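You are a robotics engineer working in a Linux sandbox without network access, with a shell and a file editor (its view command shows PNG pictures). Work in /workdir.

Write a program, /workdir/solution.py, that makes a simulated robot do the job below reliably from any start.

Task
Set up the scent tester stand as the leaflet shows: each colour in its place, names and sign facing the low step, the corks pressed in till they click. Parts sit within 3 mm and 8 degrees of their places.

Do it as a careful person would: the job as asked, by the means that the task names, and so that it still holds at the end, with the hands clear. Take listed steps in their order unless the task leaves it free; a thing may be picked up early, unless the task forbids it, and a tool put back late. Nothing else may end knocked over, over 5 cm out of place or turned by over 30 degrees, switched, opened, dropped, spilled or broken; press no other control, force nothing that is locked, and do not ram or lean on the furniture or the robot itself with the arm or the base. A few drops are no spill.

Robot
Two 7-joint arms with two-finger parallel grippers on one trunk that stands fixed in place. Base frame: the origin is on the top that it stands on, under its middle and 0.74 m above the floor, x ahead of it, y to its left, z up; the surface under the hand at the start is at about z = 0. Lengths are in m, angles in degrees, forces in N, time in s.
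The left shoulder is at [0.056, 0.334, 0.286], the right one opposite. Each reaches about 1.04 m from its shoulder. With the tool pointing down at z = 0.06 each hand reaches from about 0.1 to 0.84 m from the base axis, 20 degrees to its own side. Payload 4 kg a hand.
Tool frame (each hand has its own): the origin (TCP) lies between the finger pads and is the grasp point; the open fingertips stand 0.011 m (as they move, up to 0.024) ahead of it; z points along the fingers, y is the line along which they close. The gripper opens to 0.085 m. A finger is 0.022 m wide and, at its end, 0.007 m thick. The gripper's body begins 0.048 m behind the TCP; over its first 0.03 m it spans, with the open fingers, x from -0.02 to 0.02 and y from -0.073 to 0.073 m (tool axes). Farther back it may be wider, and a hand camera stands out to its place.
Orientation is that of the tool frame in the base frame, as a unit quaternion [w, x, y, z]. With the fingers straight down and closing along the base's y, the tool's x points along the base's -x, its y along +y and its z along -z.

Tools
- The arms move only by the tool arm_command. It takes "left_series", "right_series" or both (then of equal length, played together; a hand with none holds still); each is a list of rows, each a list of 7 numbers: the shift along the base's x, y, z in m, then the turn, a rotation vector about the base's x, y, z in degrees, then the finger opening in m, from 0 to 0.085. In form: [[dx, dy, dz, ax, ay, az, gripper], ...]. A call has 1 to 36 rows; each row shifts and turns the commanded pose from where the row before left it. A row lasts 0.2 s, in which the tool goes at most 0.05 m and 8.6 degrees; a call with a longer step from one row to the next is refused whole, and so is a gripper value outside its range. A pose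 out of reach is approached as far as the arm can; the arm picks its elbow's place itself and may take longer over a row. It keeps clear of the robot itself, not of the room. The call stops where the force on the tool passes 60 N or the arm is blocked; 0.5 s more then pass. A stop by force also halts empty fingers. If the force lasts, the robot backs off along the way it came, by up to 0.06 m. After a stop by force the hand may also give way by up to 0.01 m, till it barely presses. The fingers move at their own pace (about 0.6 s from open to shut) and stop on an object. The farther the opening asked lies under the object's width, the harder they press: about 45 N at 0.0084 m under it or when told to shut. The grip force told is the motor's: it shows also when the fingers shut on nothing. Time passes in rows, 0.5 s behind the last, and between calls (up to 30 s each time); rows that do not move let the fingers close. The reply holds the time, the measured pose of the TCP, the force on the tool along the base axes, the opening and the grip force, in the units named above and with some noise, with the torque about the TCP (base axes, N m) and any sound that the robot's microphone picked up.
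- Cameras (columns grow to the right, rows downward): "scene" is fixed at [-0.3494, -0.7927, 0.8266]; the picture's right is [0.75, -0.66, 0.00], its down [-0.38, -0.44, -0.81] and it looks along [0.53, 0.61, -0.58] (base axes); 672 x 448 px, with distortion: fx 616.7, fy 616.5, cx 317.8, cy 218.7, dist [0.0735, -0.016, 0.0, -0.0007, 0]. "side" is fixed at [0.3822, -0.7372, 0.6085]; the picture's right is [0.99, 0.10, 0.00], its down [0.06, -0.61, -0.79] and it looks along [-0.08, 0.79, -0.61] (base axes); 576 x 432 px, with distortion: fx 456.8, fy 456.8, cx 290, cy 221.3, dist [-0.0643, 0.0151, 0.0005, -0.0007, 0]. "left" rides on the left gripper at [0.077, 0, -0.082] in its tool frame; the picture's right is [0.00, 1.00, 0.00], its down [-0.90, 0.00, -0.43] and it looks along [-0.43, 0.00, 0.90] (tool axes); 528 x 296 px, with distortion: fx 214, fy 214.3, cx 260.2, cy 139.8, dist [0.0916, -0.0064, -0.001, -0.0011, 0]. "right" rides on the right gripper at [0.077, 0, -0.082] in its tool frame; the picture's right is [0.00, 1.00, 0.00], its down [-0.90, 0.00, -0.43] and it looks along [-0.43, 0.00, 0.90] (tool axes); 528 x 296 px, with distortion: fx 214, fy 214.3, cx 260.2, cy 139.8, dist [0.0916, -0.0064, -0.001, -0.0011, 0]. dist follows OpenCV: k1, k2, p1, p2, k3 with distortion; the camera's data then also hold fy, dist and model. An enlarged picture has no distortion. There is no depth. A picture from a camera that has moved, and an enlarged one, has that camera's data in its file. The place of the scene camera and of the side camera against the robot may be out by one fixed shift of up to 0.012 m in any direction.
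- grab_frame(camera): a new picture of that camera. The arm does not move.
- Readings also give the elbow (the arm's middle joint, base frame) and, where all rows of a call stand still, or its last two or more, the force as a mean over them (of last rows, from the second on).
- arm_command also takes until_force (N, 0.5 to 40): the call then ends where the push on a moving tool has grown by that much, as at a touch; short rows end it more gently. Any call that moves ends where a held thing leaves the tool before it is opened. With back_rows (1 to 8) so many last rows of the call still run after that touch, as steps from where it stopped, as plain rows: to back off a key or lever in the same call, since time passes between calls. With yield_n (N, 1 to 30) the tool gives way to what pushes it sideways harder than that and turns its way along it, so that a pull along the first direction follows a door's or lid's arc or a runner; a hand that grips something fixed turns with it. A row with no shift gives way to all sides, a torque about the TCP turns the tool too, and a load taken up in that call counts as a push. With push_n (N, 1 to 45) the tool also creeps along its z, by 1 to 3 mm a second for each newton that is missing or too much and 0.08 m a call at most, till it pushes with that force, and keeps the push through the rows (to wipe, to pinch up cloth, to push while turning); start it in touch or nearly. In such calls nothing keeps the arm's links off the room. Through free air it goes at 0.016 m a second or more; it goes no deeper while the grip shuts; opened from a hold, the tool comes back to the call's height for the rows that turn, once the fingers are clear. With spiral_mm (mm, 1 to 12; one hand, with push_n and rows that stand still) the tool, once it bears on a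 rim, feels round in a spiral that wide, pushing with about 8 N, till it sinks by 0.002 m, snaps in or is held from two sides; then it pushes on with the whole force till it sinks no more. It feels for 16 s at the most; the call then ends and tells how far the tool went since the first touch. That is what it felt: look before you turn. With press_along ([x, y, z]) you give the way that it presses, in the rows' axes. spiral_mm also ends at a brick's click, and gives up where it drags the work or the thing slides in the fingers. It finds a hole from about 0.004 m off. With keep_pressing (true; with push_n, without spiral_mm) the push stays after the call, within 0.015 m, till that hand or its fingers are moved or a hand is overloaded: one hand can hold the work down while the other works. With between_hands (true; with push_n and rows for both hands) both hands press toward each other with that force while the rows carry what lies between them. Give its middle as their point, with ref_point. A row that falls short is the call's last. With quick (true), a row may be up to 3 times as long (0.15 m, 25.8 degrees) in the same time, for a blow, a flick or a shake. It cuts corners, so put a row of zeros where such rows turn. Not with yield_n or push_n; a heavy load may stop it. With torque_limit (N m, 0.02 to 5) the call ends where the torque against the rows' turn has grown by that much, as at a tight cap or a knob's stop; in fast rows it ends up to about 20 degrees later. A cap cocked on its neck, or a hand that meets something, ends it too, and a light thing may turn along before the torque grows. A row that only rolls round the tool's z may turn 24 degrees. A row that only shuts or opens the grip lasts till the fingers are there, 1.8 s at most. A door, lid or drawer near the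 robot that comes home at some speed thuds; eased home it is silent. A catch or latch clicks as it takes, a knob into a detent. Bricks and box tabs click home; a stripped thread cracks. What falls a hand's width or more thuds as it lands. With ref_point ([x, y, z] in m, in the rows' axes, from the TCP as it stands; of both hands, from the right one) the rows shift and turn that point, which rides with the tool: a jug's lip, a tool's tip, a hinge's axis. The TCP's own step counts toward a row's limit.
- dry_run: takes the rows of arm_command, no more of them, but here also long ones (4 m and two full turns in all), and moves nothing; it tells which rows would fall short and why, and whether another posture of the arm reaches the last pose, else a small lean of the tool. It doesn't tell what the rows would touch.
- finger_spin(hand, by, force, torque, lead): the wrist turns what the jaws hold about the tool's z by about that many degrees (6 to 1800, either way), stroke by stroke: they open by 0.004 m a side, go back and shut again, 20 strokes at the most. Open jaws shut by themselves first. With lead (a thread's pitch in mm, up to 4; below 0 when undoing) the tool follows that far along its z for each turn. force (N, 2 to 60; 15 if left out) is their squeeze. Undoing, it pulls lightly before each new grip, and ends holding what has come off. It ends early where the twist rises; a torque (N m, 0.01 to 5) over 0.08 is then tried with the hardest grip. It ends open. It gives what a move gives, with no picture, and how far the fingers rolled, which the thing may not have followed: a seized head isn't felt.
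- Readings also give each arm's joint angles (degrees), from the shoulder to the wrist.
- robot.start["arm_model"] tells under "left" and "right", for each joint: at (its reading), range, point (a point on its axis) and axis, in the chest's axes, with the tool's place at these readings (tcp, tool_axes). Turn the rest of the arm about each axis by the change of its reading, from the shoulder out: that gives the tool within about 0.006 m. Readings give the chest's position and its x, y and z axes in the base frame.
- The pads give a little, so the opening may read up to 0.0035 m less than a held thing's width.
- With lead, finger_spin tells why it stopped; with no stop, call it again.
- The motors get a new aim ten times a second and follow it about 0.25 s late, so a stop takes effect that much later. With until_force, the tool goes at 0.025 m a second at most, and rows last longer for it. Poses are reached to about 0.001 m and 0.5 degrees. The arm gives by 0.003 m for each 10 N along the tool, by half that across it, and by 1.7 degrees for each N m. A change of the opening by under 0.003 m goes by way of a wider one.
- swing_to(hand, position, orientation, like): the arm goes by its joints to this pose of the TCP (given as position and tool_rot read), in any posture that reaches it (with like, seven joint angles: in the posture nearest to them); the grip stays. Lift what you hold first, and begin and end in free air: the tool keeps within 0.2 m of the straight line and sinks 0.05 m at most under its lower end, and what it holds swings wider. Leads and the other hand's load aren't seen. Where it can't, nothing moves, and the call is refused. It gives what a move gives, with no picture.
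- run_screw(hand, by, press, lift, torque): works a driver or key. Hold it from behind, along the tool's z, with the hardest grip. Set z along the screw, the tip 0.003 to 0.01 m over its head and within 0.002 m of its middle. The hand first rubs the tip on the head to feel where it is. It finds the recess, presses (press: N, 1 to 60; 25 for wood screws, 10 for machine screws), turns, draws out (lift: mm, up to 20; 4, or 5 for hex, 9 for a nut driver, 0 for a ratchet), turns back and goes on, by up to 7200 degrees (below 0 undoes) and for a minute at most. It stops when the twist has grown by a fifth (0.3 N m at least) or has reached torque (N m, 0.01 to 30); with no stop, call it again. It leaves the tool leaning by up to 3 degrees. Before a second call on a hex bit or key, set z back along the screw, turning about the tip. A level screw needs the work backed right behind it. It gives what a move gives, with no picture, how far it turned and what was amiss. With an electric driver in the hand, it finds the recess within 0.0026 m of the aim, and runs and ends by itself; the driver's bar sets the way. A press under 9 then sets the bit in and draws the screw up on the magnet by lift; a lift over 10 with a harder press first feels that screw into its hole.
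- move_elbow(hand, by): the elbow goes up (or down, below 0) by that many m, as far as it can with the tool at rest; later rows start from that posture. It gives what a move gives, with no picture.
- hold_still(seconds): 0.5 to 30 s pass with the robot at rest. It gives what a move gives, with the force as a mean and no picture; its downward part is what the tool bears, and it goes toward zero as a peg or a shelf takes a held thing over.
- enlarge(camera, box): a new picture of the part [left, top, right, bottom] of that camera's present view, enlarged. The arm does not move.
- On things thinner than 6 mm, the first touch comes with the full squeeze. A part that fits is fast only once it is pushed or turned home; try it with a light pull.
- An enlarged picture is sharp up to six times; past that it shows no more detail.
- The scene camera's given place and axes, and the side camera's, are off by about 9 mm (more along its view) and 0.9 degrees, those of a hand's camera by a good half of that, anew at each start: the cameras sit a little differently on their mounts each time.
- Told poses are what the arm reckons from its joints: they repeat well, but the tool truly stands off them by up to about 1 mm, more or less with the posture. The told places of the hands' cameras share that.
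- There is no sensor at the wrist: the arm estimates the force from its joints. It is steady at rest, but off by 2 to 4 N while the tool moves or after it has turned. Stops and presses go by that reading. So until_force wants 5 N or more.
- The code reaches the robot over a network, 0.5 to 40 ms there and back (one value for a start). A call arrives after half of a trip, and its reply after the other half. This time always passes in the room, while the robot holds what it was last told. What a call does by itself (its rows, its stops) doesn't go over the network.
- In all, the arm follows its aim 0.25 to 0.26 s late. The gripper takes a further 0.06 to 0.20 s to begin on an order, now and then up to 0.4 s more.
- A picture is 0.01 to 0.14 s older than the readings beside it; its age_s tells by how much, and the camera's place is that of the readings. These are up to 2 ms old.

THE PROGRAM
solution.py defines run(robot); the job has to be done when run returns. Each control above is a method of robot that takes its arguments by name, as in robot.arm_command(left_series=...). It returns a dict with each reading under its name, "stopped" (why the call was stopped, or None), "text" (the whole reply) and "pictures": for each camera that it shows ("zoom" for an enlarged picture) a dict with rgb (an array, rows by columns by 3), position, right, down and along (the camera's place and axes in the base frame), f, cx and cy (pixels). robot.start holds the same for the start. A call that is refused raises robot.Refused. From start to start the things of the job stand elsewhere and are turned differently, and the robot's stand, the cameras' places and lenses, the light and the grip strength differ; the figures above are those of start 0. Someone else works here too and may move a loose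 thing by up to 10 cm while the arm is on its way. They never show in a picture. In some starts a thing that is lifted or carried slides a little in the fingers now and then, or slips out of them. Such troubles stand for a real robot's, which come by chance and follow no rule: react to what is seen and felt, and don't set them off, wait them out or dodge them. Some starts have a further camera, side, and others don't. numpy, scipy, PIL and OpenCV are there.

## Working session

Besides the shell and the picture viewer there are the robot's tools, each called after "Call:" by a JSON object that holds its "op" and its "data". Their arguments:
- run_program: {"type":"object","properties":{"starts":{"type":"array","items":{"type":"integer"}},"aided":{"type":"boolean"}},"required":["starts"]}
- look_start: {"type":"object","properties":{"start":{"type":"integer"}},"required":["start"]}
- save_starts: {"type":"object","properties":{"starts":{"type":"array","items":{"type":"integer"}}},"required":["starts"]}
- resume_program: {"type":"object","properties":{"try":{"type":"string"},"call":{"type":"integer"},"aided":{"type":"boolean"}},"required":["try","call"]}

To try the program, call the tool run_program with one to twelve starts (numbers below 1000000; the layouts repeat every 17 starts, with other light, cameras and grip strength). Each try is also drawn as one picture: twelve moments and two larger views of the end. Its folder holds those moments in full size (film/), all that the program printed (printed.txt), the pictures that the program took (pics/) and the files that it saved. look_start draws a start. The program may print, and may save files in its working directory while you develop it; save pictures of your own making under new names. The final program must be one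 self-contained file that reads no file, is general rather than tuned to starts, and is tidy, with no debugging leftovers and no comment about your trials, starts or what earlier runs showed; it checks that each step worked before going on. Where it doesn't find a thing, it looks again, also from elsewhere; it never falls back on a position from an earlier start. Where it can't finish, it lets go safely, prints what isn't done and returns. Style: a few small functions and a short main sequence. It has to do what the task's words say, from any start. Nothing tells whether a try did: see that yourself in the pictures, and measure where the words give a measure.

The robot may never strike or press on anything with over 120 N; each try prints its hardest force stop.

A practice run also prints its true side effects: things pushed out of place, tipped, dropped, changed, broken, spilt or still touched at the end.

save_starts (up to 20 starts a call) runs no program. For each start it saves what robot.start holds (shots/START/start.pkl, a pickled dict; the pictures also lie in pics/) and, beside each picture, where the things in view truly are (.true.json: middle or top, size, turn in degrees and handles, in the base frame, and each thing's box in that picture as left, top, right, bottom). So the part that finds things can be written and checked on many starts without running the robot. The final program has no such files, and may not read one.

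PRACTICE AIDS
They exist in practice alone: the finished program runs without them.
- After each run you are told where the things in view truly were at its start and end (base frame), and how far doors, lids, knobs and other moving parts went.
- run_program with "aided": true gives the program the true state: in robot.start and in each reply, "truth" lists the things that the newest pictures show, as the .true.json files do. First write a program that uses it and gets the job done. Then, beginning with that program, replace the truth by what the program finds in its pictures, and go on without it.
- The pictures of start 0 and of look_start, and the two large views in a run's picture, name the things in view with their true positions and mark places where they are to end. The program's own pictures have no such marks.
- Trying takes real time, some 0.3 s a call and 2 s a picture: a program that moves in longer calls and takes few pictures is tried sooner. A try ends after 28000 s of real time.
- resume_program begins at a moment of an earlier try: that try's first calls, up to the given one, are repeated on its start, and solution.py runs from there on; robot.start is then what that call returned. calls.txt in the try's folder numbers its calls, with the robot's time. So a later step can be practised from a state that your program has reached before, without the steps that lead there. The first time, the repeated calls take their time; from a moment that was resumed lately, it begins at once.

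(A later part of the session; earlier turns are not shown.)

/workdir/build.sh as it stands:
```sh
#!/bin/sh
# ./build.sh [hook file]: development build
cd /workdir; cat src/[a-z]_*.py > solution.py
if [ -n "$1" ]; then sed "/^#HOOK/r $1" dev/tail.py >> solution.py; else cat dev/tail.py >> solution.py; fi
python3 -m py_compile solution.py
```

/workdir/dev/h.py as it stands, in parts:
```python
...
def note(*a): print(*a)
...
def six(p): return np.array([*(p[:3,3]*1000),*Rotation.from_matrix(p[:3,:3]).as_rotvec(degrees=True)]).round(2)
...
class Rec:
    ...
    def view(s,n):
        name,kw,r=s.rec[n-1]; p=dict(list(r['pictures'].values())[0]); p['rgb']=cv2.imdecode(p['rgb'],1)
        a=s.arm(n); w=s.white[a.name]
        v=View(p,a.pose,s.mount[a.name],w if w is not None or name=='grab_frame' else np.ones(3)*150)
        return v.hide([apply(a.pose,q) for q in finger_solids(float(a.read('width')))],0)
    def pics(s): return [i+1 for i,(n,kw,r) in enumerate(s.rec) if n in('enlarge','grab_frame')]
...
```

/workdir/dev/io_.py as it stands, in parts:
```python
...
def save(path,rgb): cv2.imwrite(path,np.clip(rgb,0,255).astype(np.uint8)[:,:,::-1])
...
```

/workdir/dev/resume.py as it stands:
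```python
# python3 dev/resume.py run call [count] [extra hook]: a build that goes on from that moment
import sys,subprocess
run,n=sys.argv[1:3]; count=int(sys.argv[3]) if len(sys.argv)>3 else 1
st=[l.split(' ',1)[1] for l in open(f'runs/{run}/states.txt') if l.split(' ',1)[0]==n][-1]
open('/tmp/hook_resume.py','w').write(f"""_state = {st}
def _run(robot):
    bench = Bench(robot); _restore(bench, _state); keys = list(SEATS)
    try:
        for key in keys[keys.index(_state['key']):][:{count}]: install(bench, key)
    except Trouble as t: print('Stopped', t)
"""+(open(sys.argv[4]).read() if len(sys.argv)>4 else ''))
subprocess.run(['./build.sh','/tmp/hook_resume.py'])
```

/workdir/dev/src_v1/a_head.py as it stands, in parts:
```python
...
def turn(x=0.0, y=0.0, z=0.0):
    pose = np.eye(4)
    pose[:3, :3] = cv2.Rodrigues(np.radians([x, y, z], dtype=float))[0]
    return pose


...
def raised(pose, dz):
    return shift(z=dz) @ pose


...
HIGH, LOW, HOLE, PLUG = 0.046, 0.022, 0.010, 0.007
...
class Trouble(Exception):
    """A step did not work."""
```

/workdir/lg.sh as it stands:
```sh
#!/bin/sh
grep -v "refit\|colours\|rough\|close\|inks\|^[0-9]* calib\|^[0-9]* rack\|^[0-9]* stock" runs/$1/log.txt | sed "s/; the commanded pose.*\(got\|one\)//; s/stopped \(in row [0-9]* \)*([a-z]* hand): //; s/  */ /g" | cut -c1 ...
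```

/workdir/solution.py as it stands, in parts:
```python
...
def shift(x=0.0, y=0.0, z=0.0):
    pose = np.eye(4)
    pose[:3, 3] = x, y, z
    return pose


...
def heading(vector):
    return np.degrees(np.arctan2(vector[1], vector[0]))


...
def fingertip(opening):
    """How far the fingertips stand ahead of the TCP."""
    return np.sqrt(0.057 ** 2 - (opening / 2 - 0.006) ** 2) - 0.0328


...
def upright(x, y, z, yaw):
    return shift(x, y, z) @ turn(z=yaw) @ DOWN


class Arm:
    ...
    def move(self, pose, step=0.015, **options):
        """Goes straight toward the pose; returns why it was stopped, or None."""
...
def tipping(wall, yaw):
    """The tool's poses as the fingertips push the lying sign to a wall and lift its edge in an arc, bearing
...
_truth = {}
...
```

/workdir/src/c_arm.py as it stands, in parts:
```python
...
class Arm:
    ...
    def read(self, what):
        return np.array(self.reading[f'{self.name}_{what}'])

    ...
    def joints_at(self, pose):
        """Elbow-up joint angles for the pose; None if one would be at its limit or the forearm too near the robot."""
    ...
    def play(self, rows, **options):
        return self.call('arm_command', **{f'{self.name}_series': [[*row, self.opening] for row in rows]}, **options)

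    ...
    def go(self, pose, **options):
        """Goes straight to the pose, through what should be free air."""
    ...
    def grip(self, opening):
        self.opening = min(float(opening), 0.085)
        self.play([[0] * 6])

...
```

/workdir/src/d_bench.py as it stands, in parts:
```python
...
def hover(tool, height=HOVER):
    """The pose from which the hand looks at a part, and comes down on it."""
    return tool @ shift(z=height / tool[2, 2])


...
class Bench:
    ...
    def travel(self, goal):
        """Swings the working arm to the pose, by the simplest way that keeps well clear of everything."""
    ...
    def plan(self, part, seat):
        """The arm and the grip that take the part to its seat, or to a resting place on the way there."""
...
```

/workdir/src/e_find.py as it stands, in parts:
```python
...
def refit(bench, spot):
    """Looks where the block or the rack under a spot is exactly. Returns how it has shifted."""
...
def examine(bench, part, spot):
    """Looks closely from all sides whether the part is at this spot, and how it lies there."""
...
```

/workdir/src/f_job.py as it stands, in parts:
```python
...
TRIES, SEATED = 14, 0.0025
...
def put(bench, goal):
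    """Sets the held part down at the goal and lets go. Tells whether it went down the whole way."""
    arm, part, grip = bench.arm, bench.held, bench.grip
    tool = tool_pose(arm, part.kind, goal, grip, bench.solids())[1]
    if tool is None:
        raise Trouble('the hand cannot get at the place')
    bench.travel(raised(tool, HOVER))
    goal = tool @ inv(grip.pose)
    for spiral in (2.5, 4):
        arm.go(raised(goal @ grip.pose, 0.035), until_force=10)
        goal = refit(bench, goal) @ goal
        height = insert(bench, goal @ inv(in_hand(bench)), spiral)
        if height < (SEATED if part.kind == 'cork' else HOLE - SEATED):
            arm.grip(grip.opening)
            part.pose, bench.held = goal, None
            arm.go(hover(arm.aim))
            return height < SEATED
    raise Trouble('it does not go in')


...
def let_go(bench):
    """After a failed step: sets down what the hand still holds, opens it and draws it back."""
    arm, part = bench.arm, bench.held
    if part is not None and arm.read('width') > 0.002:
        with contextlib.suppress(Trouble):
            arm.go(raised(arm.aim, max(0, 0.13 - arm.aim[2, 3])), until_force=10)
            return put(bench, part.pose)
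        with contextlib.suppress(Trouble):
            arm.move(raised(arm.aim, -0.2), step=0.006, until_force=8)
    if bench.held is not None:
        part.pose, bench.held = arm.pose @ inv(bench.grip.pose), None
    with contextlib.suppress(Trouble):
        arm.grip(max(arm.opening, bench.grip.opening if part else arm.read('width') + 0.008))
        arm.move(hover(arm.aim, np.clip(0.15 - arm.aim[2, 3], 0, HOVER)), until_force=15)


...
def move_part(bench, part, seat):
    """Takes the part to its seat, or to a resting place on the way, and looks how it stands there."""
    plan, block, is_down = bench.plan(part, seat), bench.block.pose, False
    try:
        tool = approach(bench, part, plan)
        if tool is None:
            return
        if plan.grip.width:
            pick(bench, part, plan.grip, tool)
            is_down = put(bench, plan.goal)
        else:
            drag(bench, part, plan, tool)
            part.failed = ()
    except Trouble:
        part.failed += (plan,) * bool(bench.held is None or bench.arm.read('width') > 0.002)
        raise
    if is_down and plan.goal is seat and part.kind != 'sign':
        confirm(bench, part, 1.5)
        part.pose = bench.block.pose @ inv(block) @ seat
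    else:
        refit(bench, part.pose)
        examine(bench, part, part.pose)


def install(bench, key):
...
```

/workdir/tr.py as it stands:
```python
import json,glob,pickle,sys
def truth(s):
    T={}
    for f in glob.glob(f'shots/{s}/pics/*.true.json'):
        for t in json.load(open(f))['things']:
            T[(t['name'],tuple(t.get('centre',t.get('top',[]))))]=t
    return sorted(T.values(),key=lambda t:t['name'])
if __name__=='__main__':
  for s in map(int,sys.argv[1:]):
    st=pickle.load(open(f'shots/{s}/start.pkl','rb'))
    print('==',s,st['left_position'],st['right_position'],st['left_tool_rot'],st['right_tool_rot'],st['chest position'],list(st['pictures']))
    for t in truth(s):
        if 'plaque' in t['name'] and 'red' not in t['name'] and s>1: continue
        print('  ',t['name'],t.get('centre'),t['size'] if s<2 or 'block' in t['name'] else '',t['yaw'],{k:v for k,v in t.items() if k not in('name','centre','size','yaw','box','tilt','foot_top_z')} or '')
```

```bash
cd /workdir; ./lg.sh 018_start2;  ./lg.sh 018_start3
```

```text
55 == sign None
55 plan left 2.6 grip [ 0. 0. 34.09 180. 0. 0. ] w 0.005 tilt 0 goal seat 
64 confirm [ 0.05 -0.01 -0. 0.23 0. -0.01] 0.81 | T [-0.3 -0.1 -0. ] tilt 0/0 yaw -82/-83.0
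69 MOVED tester sign [0.375, 0.362, 0.111] -82.0 0 -> [0.303, 0.238, 0.15] 5.0 15
69 DROP 0.6 [299.4 246.1 183.3 165.76 6.69 8.36]
70 MOVED tester sign [0.303, 0.238, 0.15] 5.0 15 -> [0.32, 0.259, 0.032] 7.0 47
70 #70 arm_com l t=146.3 p=[0.2995, 0.2461, 0.1831] F=[-0.2, 0.8, -0.7] w=0.0851 g=0.0 {'heard': 'thud'}
71 TROUBLE the fingers are empty ([0.32, 0.259, 0.032], 7.0, 47)
99 settled [320.1 259.63 32. -47.15 -2.91 6.6 ] | T [0.1 0.6 0. ] tilt 47/47 yaw 7/7.0
99 plan left 0 grip [ 0. 0. 22.31 180. 0. 0. ] w 0 tilt 0 goal [341.75 272.13 32. -47.15 -2.91 6.6 ] 
103 confirm [ 0.22 0.02 0.02 -0. 0.04 -0.04] 0.79 | T [0.3 0.7 0. ] tilt 47/47 yaw 7/7.0
105 MOVED tester sign [0.32, 0.259, 0.032] 7.0 47 -> [0.319, 0.259, 0.032] 5.0 53
106 MOVED blue name plaque [0.321, 0.356, 0.023] -83.0 0 -> [0.321, 0.359, 0.023] -82.0 0
106 MOVED green name plaque [0.259, 0.408, 0.023] -83.0 0 -> [0.259, 0.411, 0.023] -82.0 0
106 MOVED yellow name plaque [0.329, 0.297, 0.023] -83.0 1 -> [0.33, 0.3, 0.023] -82.0 8
106 MOVED tester sign [0.319, 0.259, 0.032] 5.0 53 -> [0.33, 0.265, 0.038] 5.0 66
106 dragged [341.9 272.1 67.8 80.07 161.21 -0.36] [-1.7 -2.5 -0.1]
107 MOVED tester sign [0.33, 0.265, 0.038] 5.0 66 -> [0.331, 0.26, 0.03] 6.0 50
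122 settled [332.26 266.66 39.49 -50.53 -6.62 5.72] | T [1.3 6.7 9.5] tilt 51/50 yaw 8/6.0
122 plan left 15.0 grip [ 0. 0. 47.09 180. 0. 0. ] w 0.005 tilt 51 goal seat 
128 confirm [-1.85 2.39 3.11 0.1 -1.28 1.04] 0.51 | T [0.3 9.4 9.5] tilt 51/50 yaw 9/6.0
132 MOVED tester sign [0.331, 0.26, 0.03] 5.0 50 -> [0.331, 0.26, 0.09] 5.0 50
133 MOVED tester sign [0.331, 0.26, 0.09] 5.0 50 -> [0.24, 0.226, 0.136] -2.0 30
139 stop 17.8 []
140 #140 arm_com l {'push_n': 10, 'spiral_mm': 2.5, 'press_along': [0, 0, -1]} t=383.1 p=[0.2622, 0.2043, 0.1399] F=[-1.4, 0.5, 1.2] w=0.0048 g=17.7 STOP it sank and bears again, o
140 spiral [-1.5 -0.5 11.8] []
146 stop 12.1 []
147 #147 arm_com l {'push_n': 10, 'spiral_mm': 4, 'press_along': [0, 0, -1]} t=406.9 p=[0.2634, 0.1994, 0.1378] F=[1.7, 3.5, 8.9] w=0.0055 g=17.7 {'the left tool went since the fir
147 spiral [-0.6 -5.4 9.7] []
148 TROUBLE it does not go in ([0.264, 0.204, 0.081], 5.0, 1)
149 travel room -0.0015 -0.003 3
150 MOVED stepped tester block [0.271, 0.124, 0.023] 5.0 0 -> [0.262, 0.148, 0.023] 5.0 0
150 MOVED tester sign [0.264, 0.204, 0.081] 5.0 1 -> [0.245, 0.232, 0.112] 10.0 20
151 MOVED tester sign [0.245, 0.232, 0.112] 10.0 20 -> [0.351, 0.267, 0.096] 31.0 58
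152 MOVED tester sign [0.351, 0.267, 0.096] 31.0 58 -> [0.35, 0.262, 0.08] 33.0 70
155 MOVED tester sign [0.35, 0.261, 0.08] 33.0 70 -> [0.35, 0.259, 0.071] 34.0 77
156 MOVED tester sign [0.35, 0.259, 0.071] 34.0 77 -> [0.35, 0.255, 0.054] 34.0 90
156 stop -3.5 []
157 MOVED tester sign [0.35, 0.255, 0.054] 34.0 90 -> [0.35, 0.251, 0.051] 31.0 89
158 MOVED tester sign [0.35, 0.251, 0.051] 31.0 89 -> [0.35, 0.254, 0.048] 30.0 97
185 settled [349.85 254.07 48.46 -95.09 -23.13 25.15] | T [-0.2 0.1 0.5] tilt 97/97 yaw 30/30.0
185 TROUBLE no hand can get at it ([0.35, 0.254, 0.048], 30.0, 97)
213 settled [349.81 254.04 48.33 -95.04 -23.16 25.1 ] | T [-0.2 0. 0.3] tilt 97/97 yaw 30/30.0
213 TROUBLE no hand can get at it ([0.35, 0.254, 0.048], 30.0, 97)
241 settled [349.95 254.03 48.51 -94.91 -23.11 25.08] | T [-0.1 0. 0.5] tilt 97/97 yaw 30/30.0
241 TROUBLE no hand can get at it ([0.35, 0.254, 0.048], 30.0, 97)
269 settled [349.97 253.99 48.47 -94.9 -23.23 25.13] | T [-0. -0. 0.5] tilt 97/97 yaw 30/30.0
269 TROUBLE no hand can get at it ([0.35, 0.254, 0.048], 30.0, 97)
297 settled [349.89 254.09 48.51 -95.15 -23.07 25.2 ] | T [-0.1 0.1 0.5] tilt 97/97 yaw 30/30.0
297 TROUBLE no hand can get at it ([0.35, 0.254, 0.048], 30.0, 97)
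325 settled [349.82 254.14 48.41 -94.93 -23.2 25.14] | T [-0.2 0.1 0.4] tilt 97/97 yaw 30/30.0
325 TROUBLE no hand can get at it ([0.35, 0.254, 0.048], 30.0, 97)
55 == sign None
55 plan right 1.0 grip [ 0. 0. 34.09 180. 0. 0. ] w 0.005 tilt 0 goal seat 
61 confirm [ 0.13 -0.5 0. -0.44 0. -0.08] 0.72 | T [0.3 0.6 0. ] tilt 0/0 yaw -100/-100.0
66 MOVED tester sign [0.405, 0.257, 0.111] -100.0 1 -> [0.395, 0.156, 0.15] 1.0 15
66 DROP 0.6 [388.3 162.1 183.2 170.52 0. 18.41]
67 MOVED tester sign [0.395, 0.156, 0.15] 1.0 15 -> [0.45, 0.188, 0.013] 0.0 89
68 TROUBLE the fingers are empty ([0.45, 0.188, 0.013], 0.0, 89)
99 settled [449.89 189.41 13.65 -88.31 5.87 5.98] | T [-0.1 1.4 0.6] tilt 88/89 yaw 0/0.0
99 TROUBLE no hand can get at it ([0.45, 0.188, 0.013], 0.0, 89)
127 settled [449.84 189.3 13.57 -88.36 5.82 5.97] | T [-0.2 1.3 0.6] tilt 89/89 yaw 0/0.0
127 TROUBLE no hand can get at it ([0.45, 0.188, 0.013], 0.0, 89)
155 settled [449.85 189.4 13.66 -88.32 5.85 6.01] | T [-0.1 1.4 0.7] tilt 88/89 yaw 0/0.0
155 TROUBLE no hand can get at it ([0.45, 0.188, 0.013], 0.0, 89)
183 settled [444.7 189.38 14.21 -88.18 5.79 6. ] | T [-5.3 1.4 1.2] tilt 88/89 yaw 0/0.0
183 TROUBLE no hand can get at it ([0.45, 0.188, 0.013], 0.0, 89)
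211 settled [450.09 189.5 13.58 -88.17 5.79 5.96] | T [0.1 1.5 0.6] tilt 88/89 yaw 0/0.0
211 TROUBLE no hand can get at it ([0.45, 0.188, 0.013], 0.0, 89)
239 settled [450.08 189.32 13.78 -88.33 5.73 5.94] | T [0.1 1.3 0.8] tilt 88/89 yaw 0/0.0
239 TROUBLE no hand can get at it ([0.45, 0.188, 0.013], 0.0, 89)
267 settled [449.88 189.41 13.45 -88.21 5.88 5.98] | T [-0.1 1.4 0.5] tilt 88/89 yaw 0/0.0
267 TROUBLE no hand can get at it ([0.45, 0.188, 0.013], 0.0, 89)
295 settled [450. 189.58 13.79 -88.24 5.77 5.98] | T [0. 1.6 0.8] tilt 88/89 yaw 0/0.0
295 TROUBLE no hand can get at it ([0.45, 0.188, 0.013], 0.0, 89)
```

```bash
cd /workdir; cat > /tmp/t5.py <<'E'
exec(open('dev/h.py').read())
ims=[]
R=Rec('018_start2'); ps=[n for n in R.pics() if 107<n<=122]
for n in ps: ims.append(R.view(n).rgb.astype(np.uint8))
R=Rec('018_start3'); ps=[n for n in R.pics() if 68<n<=99]
for n in ps[:2]+ps[-2:]: ims.append(R.view(n).rgb.astype(np.uint8))
print([i.shape for i in ims])
ims=[cv2.resize(i,(528,296)) for i in ims]
while len(ims)%2: ims.append(ims[0]*0)
save('/tmp/a.png',np.vstack([np.hstack(ims[k:k+2]) for k in range(0,len(ims),2)]))
E
python3 /tmp/t5.py; grep -n "close\|rough" runs/018_start2/log.txt | head -4 | cut -c1-200
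```

```text
[(296, 528, 3), (296, 528, 3), (296, 528, 3), (296, 528, 3), (296, 528, 3), (296, 528, 3), (296, 528, 3), (296, 528, 3), (296, 528, 3)]
16:86   rough [320.22 259.75  32.4  132.75   7.96   3.5 ] 878 0.71 | T [0.2 0.7 0.4] tilt 133/47 yaw 7/7.0
17:99   close [ 320.1   259.63   32.      4.28  -69.5  -159.01] 772 0.67 next [(397, 22), (256, 137), (241, 21), (230, 132), (215, 43)]
30:122   close [332.26 266.66  39.49 -50.53  -6.62   5.72] 396 0.33 next [(278, 39), (240, 39), (211, 32), (193, 139), (188, 39)]
58:172   rough [349.87 253.95  48.58 -95.36 -23.2   25.11] 874 0.8 | T [-0.1 -0.   0.6] tilt 97/97 yaw 30/30.0
```

View /tmp/a.png

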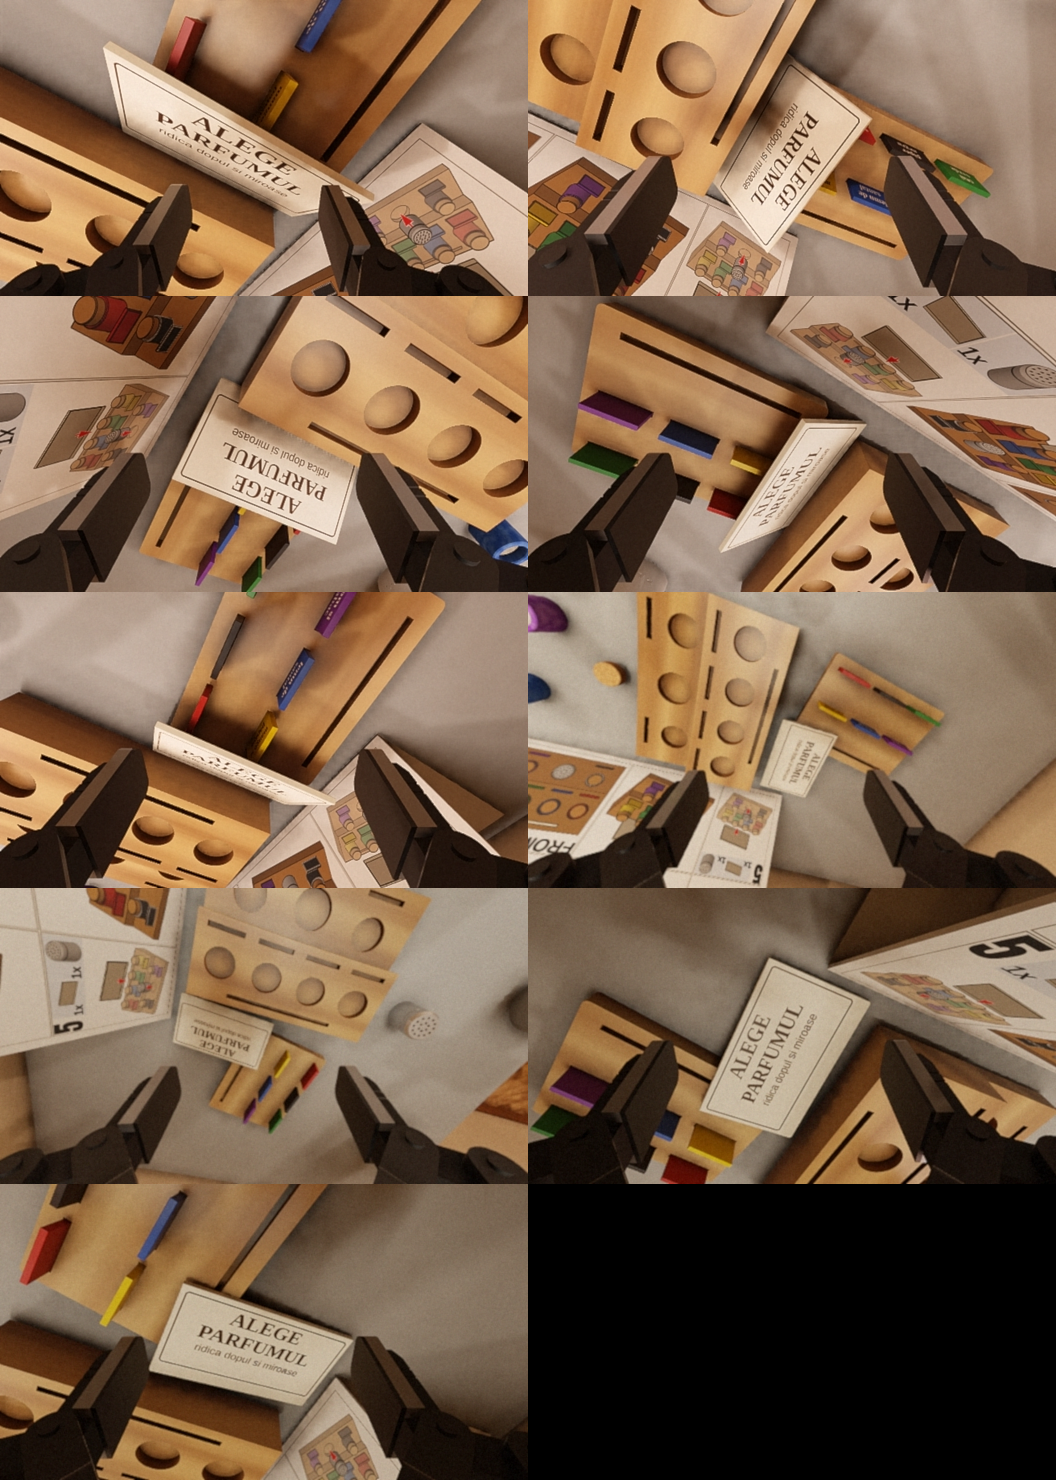

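```bash
cd /workdir; python3 - <<'E'
def sub(f,a,b,n=1):
    s=open(f).read(); assert s.count(a)>=1,(f,a); open(f,'w').write(s.replace(a,b,n))
sub('src/f_job.py',"""        if height < (SEATED if part.kind == 'cork' else HOLE - SEATED):
            arm.grip(grip.opening)
            part.pose, bench.held = goal, None
            arm.go(hover(arm.aim))
            return height < SEATED
    raise Trouble('it does not go in')
""","""        if height < (SEATED if part.kind == 'cork' else HOLE - SEATED):
            break
    arm.grip(grip.opening)
    part.pose, bench.held = raised(goal, height * (height > SEATED)), None
    arm.go(hover(arm.aim))
    return height < SEATED
""")
sub('src/f_job.py',"""    else:
        refit(bench, part.pose)
        examine(bench, part, part.pose)
""","""    elif plan.grip.width:
        refit(bench, part.pose)
        examine(bench, part, part.pose)
""")
sub('src/f_job.py',"            part.failed = ()\n","            part.failed, part.lost = (), True\n")
sub('src/f_job.py',"arm.go(raised(arm.aim, max(0, 0.13 - arm.aim[2, 3])), until_force=10)","arm.go(raised(arm.aim, 0.03), until_force=10)")
E
cat > dev/hook_flat.py <<'E'
_put = put; _dropped = set(); _install = install; TRIES = 7
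def install(bench, key):
    if key[0] == 'sign': _install(bench, key)
def put(bench, goal):
    part, arm = bench.held, bench.arm
    if part not in _dropped:
        _dropped.add(part)
        pose = _WHERE @ bench.grip.pose
        if arm.joints_at(pose) is None: pose = pose @ turn(z=180)
        bench.travel(raised(pose, 0.06)); arm.go(pose)
        note('DROP', six(arm.pose))
        arm.opening = 0.085; arm.play([[0] * 6] * 4); arm.go(raised(pose, 0.1)); arm.opening = 0; arm.play([[0] * 6])
    return _put(bench, goal)
E
(echo "_WHERE = shift(0.25, 0.40, 0.046) @ turn(z=-70) @ turn(x=-35)"; cat dev/hook_flat.py) > /tmp/h.py; ./build.sh /tmp/h.py; grep -h "^[0-9]* rack" runs/01[2-4]_*/log.txt | head -30;  grep -h "^[0-9]* calib left" runs/01[2-4]_*/log.txt | sed 's/.*\[/[/' | head -30 | tr '\n' ' '
```

```text
55 rack [ 396.47  307.36    0.   -106.1 ] 0.8912337662337663 leaflet [520.1  -16.45   0.   -88.  ]
55 rack [382.18 307.73   0.   -90.88] 0.9358974358974359 leaflet [535.76  80.84   0.   -89.91]
55 rack [357.48 268.48   0.   -99.75] 0.8293075684380032 leaflet [525.43  23.     0.   -93.13]
55 rack [289.4  302.7    0.   -88.76] 0.9222042139384117 leaflet [535.08  30.59   0.   -89.99]
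55 rack [ 349.64  423.28    0.   -101.92] 0.7976782752902156 leaflet [478.45 147.5    0.   -90.16]
55 rack [321.7  353.76   0.   -82.43] 0.9281150159744409 leaflet [431.52 143.16   0.   -88.83]
55 rack [ 350.69  267.46    0.   -100.18] 0.8514376996805112 leaflet [536.96 -17.89   0.   -89.84]
55 rack [390.42 367.06   0.   -84.5 ] 0.901743264659271 leaflet [535.9   81.59   0.   -89.93]
55 rack [437.84 271.94   0.   -85.47] 0.7986798679867987 leaflet [536.33  31.97   0.   -90.25]
55 rack [438.57 400.31   0.   -95.85] 0.8064 leaflet [536.39 129.14   0.   -89.98]
55 rack [ 349.55  422.88    0.   -101.85] 0.8 leaflet [477.9  147.49   0.   -90.34]
55 rack [391.52 366.56   0.   -84.61] 0.9 leaflet [536.71  80.8    0.   -89.95]
55 rack [251.   292.66   0.   -81.71] 0.84 leaflet [427.16  27.87   0.   -89.45]
55 rack [372.95 299.35   0.   -80.53] 0.84 leaflet [485.77  28.83   0.   -90.26]
55 rack [ 396.63  308.64    0.   -106.05] 0.87 leaflet [519.81 -14.23   0.   -88.07]
55 rack [ 358.63  332.87    0.   -100.42] 0.86 leaflet [536.12  30.04   0.   -90.02]
55 rack [366.44 228.13   0.   -81.29] 0.86 leaflet [533.45 -56.18   0.   -88.23]
55 rack [384.67 344.55   0.   -89.5 ] 0.91 leaflet [536.38  30.36   0.   -89.98]
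55 rack [410.86 436.25   0.   -91.72] 0.87 leaflet [536.86 145.23   0.   -89.78]
55 rack [394.74 328.79   0.   -59.04] 0.77 leaflet [535.77  29.37   0.   -90.03]
[344.51  29.48   0.   -90.01] [350.63  49.2    0.   -92.64] [358.51 -18.8    0.   -98.28] [336.05  47.63   0.   -91.74] [289.26 174.62   0.   177.68] [270.83 123.66   0.     4.75] [380.45  33.42   0.     0.16] [ 381.14   95.83    0.   -173.64] [331.78   7.55   0.   -86.6 ] [336.43 132.2    0.   -92.26] [288.53 174.15   0.   177.82] [ 381.64   95.34    0.   -173.79] [213.14  25.87   0.   -91.17] [212.6   77.24   0.     0.95] [344.04  29.89   0.   -90.01] [351.93  35.22   0.   -91.99] [375.49 -53.97   0.    -0.75] [350.46  10.22   0.    97.4 ] [328.52 134.85   0.   -91.88] [386.03  45.22   0.   -85.11] 
```

```bash
cd /workdir; (echo "_WHERE = shift(0.21, 0.19, 0.046) @ turn(z=-60) @ turn(x=-30)"; cat dev/hook_flat.py) > /tmp/h.py; ./build.sh /tmp/h.py
```

```text
(no output)
```

Call:
{"op": "run_program", "data": {"starts": [13], "aided": true}}

```text
start 13: the program ran to its end; ended at 1089 s after 364 calls; force stops 0; side effects: none; picture: runs/019_start13/film.png
truly, at the start (base frame, m): stepped tester block middle [0.35, 0.01, 0.023], turned 97.0 degrees; red scent tester middle [0.243, -0.266, 0.019], turned 65.0 degrees; red name plaque middle [0.329, 0.284, 0.023], turned -89.0 degrees; blue scent tester middle [0.155, -0.071, 0.019], turned 33.0 degrees; blue name plaque middle [0.384, 0.345, 0.023], turned -89.0 degrees; green scent tester middle [0.411, -0.253, 0.019], turned -72.0 degrees; green name plaque middle [0.328, 0.404, 0.023], turned -89.0 degrees; yellow scent tester middle [0.482, -0.233, 0.019], turned 60.0 degrees; yellow name plaque middle [0.384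, 0.285, 0.023], turned -89.0 degrees; black scent tester middle [0.339, -0.219, 0.019], turned -16.0 degrees; black name plaque middle [0.329, 0.344, 0.023], turned -89.0 degrees; purple scent tester middle [0.187, 0.027, 0.019], turned 152.0 degrees; purple name plaque middle [0.383, 0.405, 0.023], turned -89.0 degrees; tester sign middle [0.439, 0.345, 0.051], turned -89.0 degrees; steel shaker middle [0.171, 0.159, 0.024], turned 115.0 degrees; tester cork middle [0.139, -0.313, 0.01], turned -19.0 degrees
truly, at the end (base frame, m): stepped tester block middle [0.35, 0.01, 0.023], turned 97.0 degrees; red scent tester middle [0.243, -0.266, 0.019], turned 65.0 degrees; red name plaque middle [0.328, 0.285, 0.023], turned -89.0 degrees; blue scent tester middle [0.155, -0.071, 0.019], turned 33.0 degrees; blue name plaque middle [0.381, 0.346, 0.023], turned -89.0 degrees; green scent tester middle [0.411, -0.253, 0.019], turned -72.0 degrees; green name plaque middle [0.325, 0.405, 0.023], turned -89.0 degrees; yellow scent tester middle [0.482, -0.233, 0.019], turned 60.0 degrees; yellow name plaque middle [0.382, 0.286, 0.023], turned -89.0 degrees; black scent tester middle [0.339, -0.219, 0.019], turned -16.0 degrees; black name plaque middle [0.326, 0.345, 0.023], turned -89.0 degrees; purple scent tester middle [0.187, 0.027, 0.019], turned 152.0 degrees; purple name plaque middle [0.38, 0.406, 0.023], turned -89.0 degrees; tester sign middle [0.298, 0.206, 0.003], turned -18.0 degrees; steel shaker middle [0.167, 0.156, 0.024], turned 115.0 degrees; tester cork middle [0.139, -0.313, 0.01], turned -19.0 degrees
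Stopped, as stopped in row 8 (left hand): the force on the tool changed by as much as was asked; the commanded pose now lies on the row's line, as far along as the tool got. Not done: the sign, the shaker
```

```bash
cd /workdir; ./lg.sh 019_start13
```

```text
55 == sign None
55 plan left 2.6 grip [ -0. -0. 34.09 0. 180. 0. ] w 0.005 tilt 0 goal seat 
64 confirm [ 0.66 -2.19 -0.01 -2.48 -0. 0.11] 0.42 | T [-2.2 -0.3 -0. ] tilt 2/0 yaw -90/-89.0
67 MOVED red name plaque [0.329, 0.284, 0.023] -89.0 0 -> [0.325, 0.284, 0.023] -90.0 0
67 MOVED blue name plaque [0.384, 0.345, 0.023] -89.0 0 -> [0.38, 0.345, 0.023] -90.0 0
67 MOVED green name plaque [0.328, 0.404, 0.023] -89.0 0 -> [0.324, 0.404, 0.023] -90.0 0
67 MOVED yellow name plaque [0.384, 0.285, 0.023] -89.0 0 -> [0.38, 0.285, 0.023] -90.0 0
67 MOVED black name plaque [0.329, 0.344, 0.023] -89.0 0 -> [0.325, 0.344, 0.023] -90.0 0
67 MOVED purple name plaque [0.383, 0.405, 0.023] -89.0 0 -> [0.379, 0.405, 0.023] -90.0 0
67 MOVED tester sign [0.439, 0.345, 0.051] -89.0 0 -> [0.436, 0.345, 0.051] -90.0 2
69 MOVED tester sign [0.436, 0.345, 0.111] -90.0 2 -> [0.324, 0.258, 0.146] -75.0 16
70 MOVED tester sign [0.324, 0.258, 0.146] -75.0 16 -> [0.208, 0.19, 0.103] -60.0 30
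71 MOVED tester sign [0.208, 0.19, 0.103] -60.0 30 -> [0.204, 0.189, 0.045] -62.0 31
71 MOVED steel shaker [0.171, 0.159, 0.024] 115.0 0 -> [0.168, 0.157, 0.024] 115.0 0
72 DROP [ 222.8 199. 75.5 -80.67 -138.73 37.59]
73 MOVED tester sign [0.206, 0.19, 0.044] -64.0 31 -> [0.214, 0.197, 0.026] -61.0 57
74 MOVED tester sign [0.214, 0.197, 0.026] -61.0 57 -> [0.221, 0.201, 0.003] -61.0 90
76 TROUBLE the fingers are empty ([0.221, 0.201, 0.003], -61.0, 90)
104 settled [220.68 200.83 2.5 -80.53 47.7 -47.7 ] | T [-0.3 -0.2 -0.5] tilt 90/90 yaw -61/-61.0
104 plan right 0 grip [ 0. 0. 21.4 180. 0. 0. ] w 0 tilt 0 goal [220.68 250.83 2.5 -80.53 47.7 -47.7 ] 
112 confirm [-0.48 0. 0.13 -0. -0.13 -0. ] 0.82 | T [-0.4 0.3 -0.5] tilt 90/90 yaw -61/-61.0
115 MOVED tester sign [0.22, 0.201, 0.003] -61.0 90 -> [0.22, 0.249, 0.002] -61.0 90
115 dragged [221.2 251.4 23.5 154.72 -91.76 0. ] [-0.3 -2.4 7.4]
146 settled [220.06 248.8 2.5 -80.59 47.56 -47.56] | T [ 0.1 -0.2 -0.5] tilt 90/90 yaw -61/-61.0
173 settled [166.81 156.41 24. -0. -0. 19.57] | T [-0.2 0.4 0. ] tilt 0/0
173 plan right 0 grip [ 0. 0. 21.4 180. 0. 0. ] w 0 tilt 0 goal [327.55 184.74 2.5 -89.86 -5.84 5.84] WALL
181 confirm [-0.08 0. -0.32 0. -0.12 0. ] 0.79 | T [-0.3 -0.3 -0.5] tilt 90/90 yaw -61/-61.0
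184 MOVED red name plaque [0.325, 0.284, 0.023] -90.0 0 -> [0.328, 0.285, 0.023] -89.0 0
184 MOVED tester sign [0.22, 0.249, 0.002] -61.0 90 -> [0.281, 0.216, 0.002] -40.0 90
184 dragged [ 325. 187.3 23. -149.22 -99.84 -0. ] [-4.1 5. 5.4]
189 TROUBLE the arm fell short ([0.281, 0.216, 0.002], -40.0, 90)
221 settled [281.56 215.95 2.5 -86. 31.26 -31.26] | T [ 0.6 -0.1 -0.5] tilt 90/90 yaw -40/-40.0
221 plan right 0 grip [ 0. 0. 21.4 180. 0. 0. ] w 0 tilt 0 goal [233.27 228.89 2.5 -86. 31.26 -31.26] 
229 confirm [-0.25 0. -0.03 -0. -0.06 -0. ] 0.82 | T [ 0.4 0.1 -0.5] tilt 90/90 yaw -40/-40.0
232 MOVED tester sign [0.281, 0.216, 0.002] -40.0 90 -> [0.234, 0.229, 0.002] -39.0 90
232 dragged [233.3 229.6 23.6 169.27 -61.22 -0.18] [-2.1 1.1 4.7]
265 settled [234.51 229.17 2.5 -86.12 30.83 -30.83] | T [ 0.5 0.2 -0.5] tilt 90/90 yaw -39/-39.0
265 plan right 0 grip [ 0. 0. 21.4 180. 0. 0. ] w 0 tilt 0 goal [327.55 184.74 2.5 -89.86 -5.84 5.84] WALL
273 confirm [-0.04 0. -0.25 0. -0.07 -0. ] 0.8 | T [ 0.3 0. -0.5] tilt 90/90 yaw -39/-39.0
276 MOVED tester sign [0.234, 0.229, 0.002] -39.0 90 -> [0.292, 0.207, 0.002] -21.0 90
276 dragged [ 326. 187.8 23.2 -149.46 -99.7 -0. ] [-2.5 2.7 5.4]
281 TROUBLE the arm fell short ([0.292, 0.208, 0.002], -21.0, 90)
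312 settled [292.3 208.25 2.5 -88.88 16.62 -16.62] | T [ 0.3 0.3 -0.5] tilt 90/90 yaw -21/-21.0
312 plan left 0 grip [ 0. 0. 21.4 180. 0. 0. ] w 0 tilt 0 goal [327.55 184.74 2.5 -89.86 -5.84 5.84] WALL
316 confirm [ 0.13 0. -0.03 0. 0.06 0. ] 0.8 | T [ 0.4 0.2 -0.5] tilt 90/90 yaw -21/-21.0
319 MOVED tester sign [0.292, 0.208, 0.002] -21.0 90 -> [0.296, 0.206, 0.002] -19.0 90
319 dragged [ 327.1 185.8 23.5 -149.51 -100.03 -0. ] [-3.1 1.4 7.9]
322 TROUBLE the force on the tool changed by as much as was asked ([0.296, 0.206, 0.002], -19.0, 90)
350 settled [296.5 206.17 2.5 -89.08 15.03 -15.03] | T [ 0.5 0.2 -0.5] tilt 90/90 yaw -19/-19.0
350 plan left 0 grip [ 0. 0. 21.4 180. 0. 0. ] w 0 tilt 0 goal [327.55 184.74 2.5 -89.86 -5.84 5.84] WALL
354 confirm [-0.17 0. 0.48 -0. 0.12 -0. ] 0.81 | T [ 0.5 0.7 -0.5] tilt 90/90 yaw -19/-19.0
357 dragged [328.1 185. 23.7 149.46 100.3 0. ] [-3.6 1. 4. ]
360 TROUBLE the force on the tool changed by as much as was asked ([0.298, 0.206, 0.002], -18.0, 90)
```

```bash
cd /workdir; cut -d' ' -f1 runs/019_start13/states.txt | tr '\n' ' '; cat > /tmp/x.py <<'E'
def install(bench, key):
    part = [p for p in bench.parts if p.kind == 'sign'][0]; arm = bench.arm
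    def T():
        r = arm.robot.grab_frame(camera=arm.name); t = _truth['tester sign']; note('T', t['centre'], t['yaw'], t['tilt'], arm.read('contact_force'))
    tool = upright(*part.pose[:2, 3], 0.005 + fingertip(0.085), heading(part.pose[:, 0]) + 90)
    if arm.joints_at(tool) is None or abs(arm.joints_at(tool)[6]) > 110: tool = tool @ turn(z=180)
    arm.grip(0.085); bench.travel(raised(tool, 0.06)); arm.go(raised(tool, 0.02)); arm.move(raised(tool, -0.01), step=0.002, until_force=6); T()
    for f, yaw in ((6, -15), (6, 15), (3, -15), (12, 15), (6, -29)):
        arm.move(arm.aim @ turn(z=-yaw), push_n=f); arm.aim = arm.pose; note(f, yaw); T()
    arm.move(shift(0.04, 0.085) @ arm.aim, step=0.005, push_n=6); arm.aim = arm.pose; T()
    arm.go(raised(arm.aim, 0.03))
    wall = bench.rack.pose @ shift(0, -0.0715)
    wall = shift(-0.004) @ wall
    for p in bench.parts: pass
    arm.grip(0.06)
    yaw = min((90, -90), key=lambda y: abs((lambda q: 999 if q is None else q[6])(arm.joints_at(tipping(wall, y)[0]))))
    start, *arc = tipping(wall, yaw)
    bench.travel(raised(start, 0.05)); arm.go(start, step=0.004, until_force=8); T()
    arm.go(arc[0], step=0.002, until_force=25); T()
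    for k in range(0, 18, 3):
        arm.play([[*(b - a)[:3, 3], 0, 0, 0] for a, b in itertools.pairwise(arc[k:k + 4])], until_force=25); T()
    arm.aim = arm.pose; arm.go(raised(arm.aim, 0.03), step=0.002); T()
E
sed -i 's/^def install(bench, key):/def install(bench, key):/' /tmp/x.py; python3 dev/resume.py 019_start13 115 1 /tmp/x.py; sed -i "s/part = \[p for p in bench.parts if p.kind == 'sign'\]\[0\]; arm = bench.arm/&; part.lost = False/" solution.py; grep -n "arm_command\|swing" runs/019_start13/calls.txt | sed -n '40,50p'; grep -n "" runs/019_start13/full.txt | grep -A6 "dragged" | head -12 | cut -c1-150
```

```text
55 78 116 191 234 283 324 76:76 151.2 s arm_command
77:77 152.1 s arm_command
78:78 152.8 s arm_command
79:79 154.1 s arm_command
80:80 166.6 s swing_to
83:83 172.6 s swing_to
86:86 177.8 s swing_to
89:89 183.7 s swing_to
92:92 215.4 s arm_command
93:93 228.8 s swing_to
96:96 235.7 s swing_to
121:  dragged [221.2  251.4   23.5  154.72 -91.76   0.  ] [-0.3 -2.4  7.4]
122:  #116 arm_com r  t=286.8 p=[0.2205, 0.2517, 0.0512] F=[0.4, 0.1, 0.9] w=0.0605 g=0.1  
123:  #117 swing_t r  t=290.8 p=[0.4216, -0.0231, 0.2383] F=[-0.5, 0.7, 0.2] w=0.0599 g=0.0  
124:  #118 swing_t r  t=294.7 p=[0.35, -0.3003, 0.3405] F=[-1.0, 0.2, 0.4] w=0.0605 g=0.0  
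125:  #119 swing_t r  t=297.3 p=[0.4101, -0.3302, 0.7162] F=[-0.3, 1.5, 1.0] w=0.0605 g=0.1  
126:  #120 swing_t l  t=299.9 p=[0.3496, 0.2999, 0.3397] F=[-1.3, -0.3, -0.5] w=0.0853 g=0.1  
127:  #121 arm_com l  t=300.6 p=[0.35, 0.3001, 0.3398] F=[-1.6, -0.4, -0.2] w=0.0853 g=0.0  
--
186:  dragged [ 325.    187.3    23.   -149.22  -99.84   -0.  ] [-4.1  5.   5.4]
187:  #185 arm_com r  t=531.8 p=[0.3265, 0.1834, 0.0481] F=[0.5, 2.1, 0.5] w=0.0605 g=0.0  
188:  #186 arm_com r  t=532.5 p=[0.3244, 0.1872, 0.0526] F=[-0.5, 1.5, -1.7] w=0.0605 g=0.2  
189:  #187 arm_com r  t=534.1 p=[0.3191, 0.2487, 0.0499] F=[1.0, 2.2, -2.0] w=0.0599 g=0.0  Traceback (most recent call last):
  File "/workdir/dev/resume.py", line 4, in <module>
    st=[l.split(' ',1)[1] for l in open(f'runs/{run}/states.txt') if l.split(' ',1)[0]==n][-1]
       ~~~~~~~~~~~~~~~~~~~~~~~~~~~~~~~~~~~~~~~~~~~~~~~~~~~~~~~~~~~~~~~~~~~~~~~~~~~~~~~~~~~^^^^
IndexError: list index out of range
```

```bash
cd /workdir; python3 dev/resume.py 019_start13 116 1 /tmp/x.py; sed -i "s/part = \[p for p in bench.parts if p.kind == 'sign'\]\[0\]; arm = bench.arm/&; part.lost = False/" solution.py
```

```text
(no output)
```

Call:
{"op": "resume_program", "data": {"try": "019_start13", "call": 116, "aided": true}}

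```text
start 13: the program ran to its end; ended at 316 s after 25 calls; force stops 0; side effects: scent sign is still touched; picture: runs/020_start13/film.png
truly, at the start (base frame, m): stepped tester block middle [0.35, 0.01, 0.023], turned 97.0 degrees; red scent tester middle [0.243, -0.266, 0.019], turned 65.0 degrees; red name plaque middle [0.329, 0.284, 0.023], turned -89.0 degrees; blue scent tester middle [0.155, -0.071, 0.019], turned 33.0 degrees; blue name plaque middle [0.384, 0.345, 0.023], turned -89.0 degrees; green scent tester middle [0.411, -0.253, 0.019], turned -72.0 degrees; green name plaque middle [0.328, 0.404, 0.023], turned -89.0 degrees; yellow scent tester middle [0.482, -0.233, 0.019], turned 60.0 degrees; yellow name plaque middle [0.384, 0.285, 0.023], turned -89.0 degrees; black scent tester middle [0.339, -0.219, 0.019], turned -16.0 degrees; black name plaque middle [0.329, 0.344, 0.023], turned -89.0 degrees; purple scent tester middle [0.187, 0.027, 0.019], turned 152.0 degrees; purple name plaque middle [0.383, 0.405, 0.023], turned -89.0 degrees; tester sign middle [0.439, 0.345, 0.051], turned -89.0 degrees; steel shaker middle [0.171, 0.159, 0.024], turned 115.0 degrees; tester cork middle [0.139, -0.313, 0.01], turned -19.0 degrees
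truly, at the end (base frame, m): stepped tester block middle [0.35, 0.01, 0.023], turned 97.0 degrees; red scent tester middle [0.243, -0.266, 0.019], turned 65.0 degrees; red name plaque middle [0.327, 0.285, 0.023], turned -89.0 degrees; blue scent tester middle [0.155, -0.071, 0.019], turned 33.0 degrees; blue name plaque middle [0.381, 0.346, 0.023], turned -89.0 degrees; green scent tester middle [0.411, -0.253, 0.019], turned -72.0 degrees; green name plaque middle [0.325, 0.405, 0.023], turned -89.0 degrees; yellow scent tester middle [0.482, -0.233, 0.019], turned 60.0 degrees; yellow name plaque middle [0.382, 0.286, 0.023], turned -89.0 degrees; black scent tester middle [0.339, -0.219, 0.019], turned -16.0 degrees; black name plaque middle [0.326, 0.345, 0.023], turned -89.0 degrees; purple scent tester middle [0.187, 0.027, 0.019], turned 152.0 degrees; purple name plaque middle [0.38, 0.406, 0.023], turned -89.0 degrees; tester sign middle [0.251, 0.323, 0.002], turned -78.0 degrees; steel shaker middle [0.167, 0.156, 0.024], turned 115.0 degrees; tester cork middle [0.139, -0.313, 0.01], turned -19.0 degrees
Stopped the arm fell short
```

```bash
cd /workdir; ls runs | tail -2; ./lg.sh $(ls runs | tail -1)
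```

```text
019_start13
020_start13
7 T [0.22, 0.249, 0.002] -61.0 90 [ 1. -0.6 2.4]
8 MOVED tester sign [0.22, 0.249, 0.002] -61.0 90 -> [0.215, 0.249, 0.002] -63.0 90
8 6 -15
9 T [0.215, 0.249, 0.002] -63.0 90 [ 1.6 -0.3 5.2]
10 6 15
11 T [0.216, 0.249, 0.002] -63.0 90 [ 0.9 -1.4 6.2]
12 3 -15
13 T [0.215, 0.249, 0.002] -63.0 90 [2.1 0.5 3.9]
14 12 15
15 T [0.215, 0.249, 0.002] -63.0 90 [ 0.7 -0.3 14. ]
16 6 -29
17 T [0.215, 0.249, 0.002] -63.0 90 [ 1.2 -0.5 6.6]
18 MOVED tester sign [0.215, 0.249, 0.002] -63.0 90 -> [0.251, 0.323, 0.002] -78.0 90
19 T [0.251, 0.323, 0.002] -78.0 90 [-0.8 -0.3 6.7]
```

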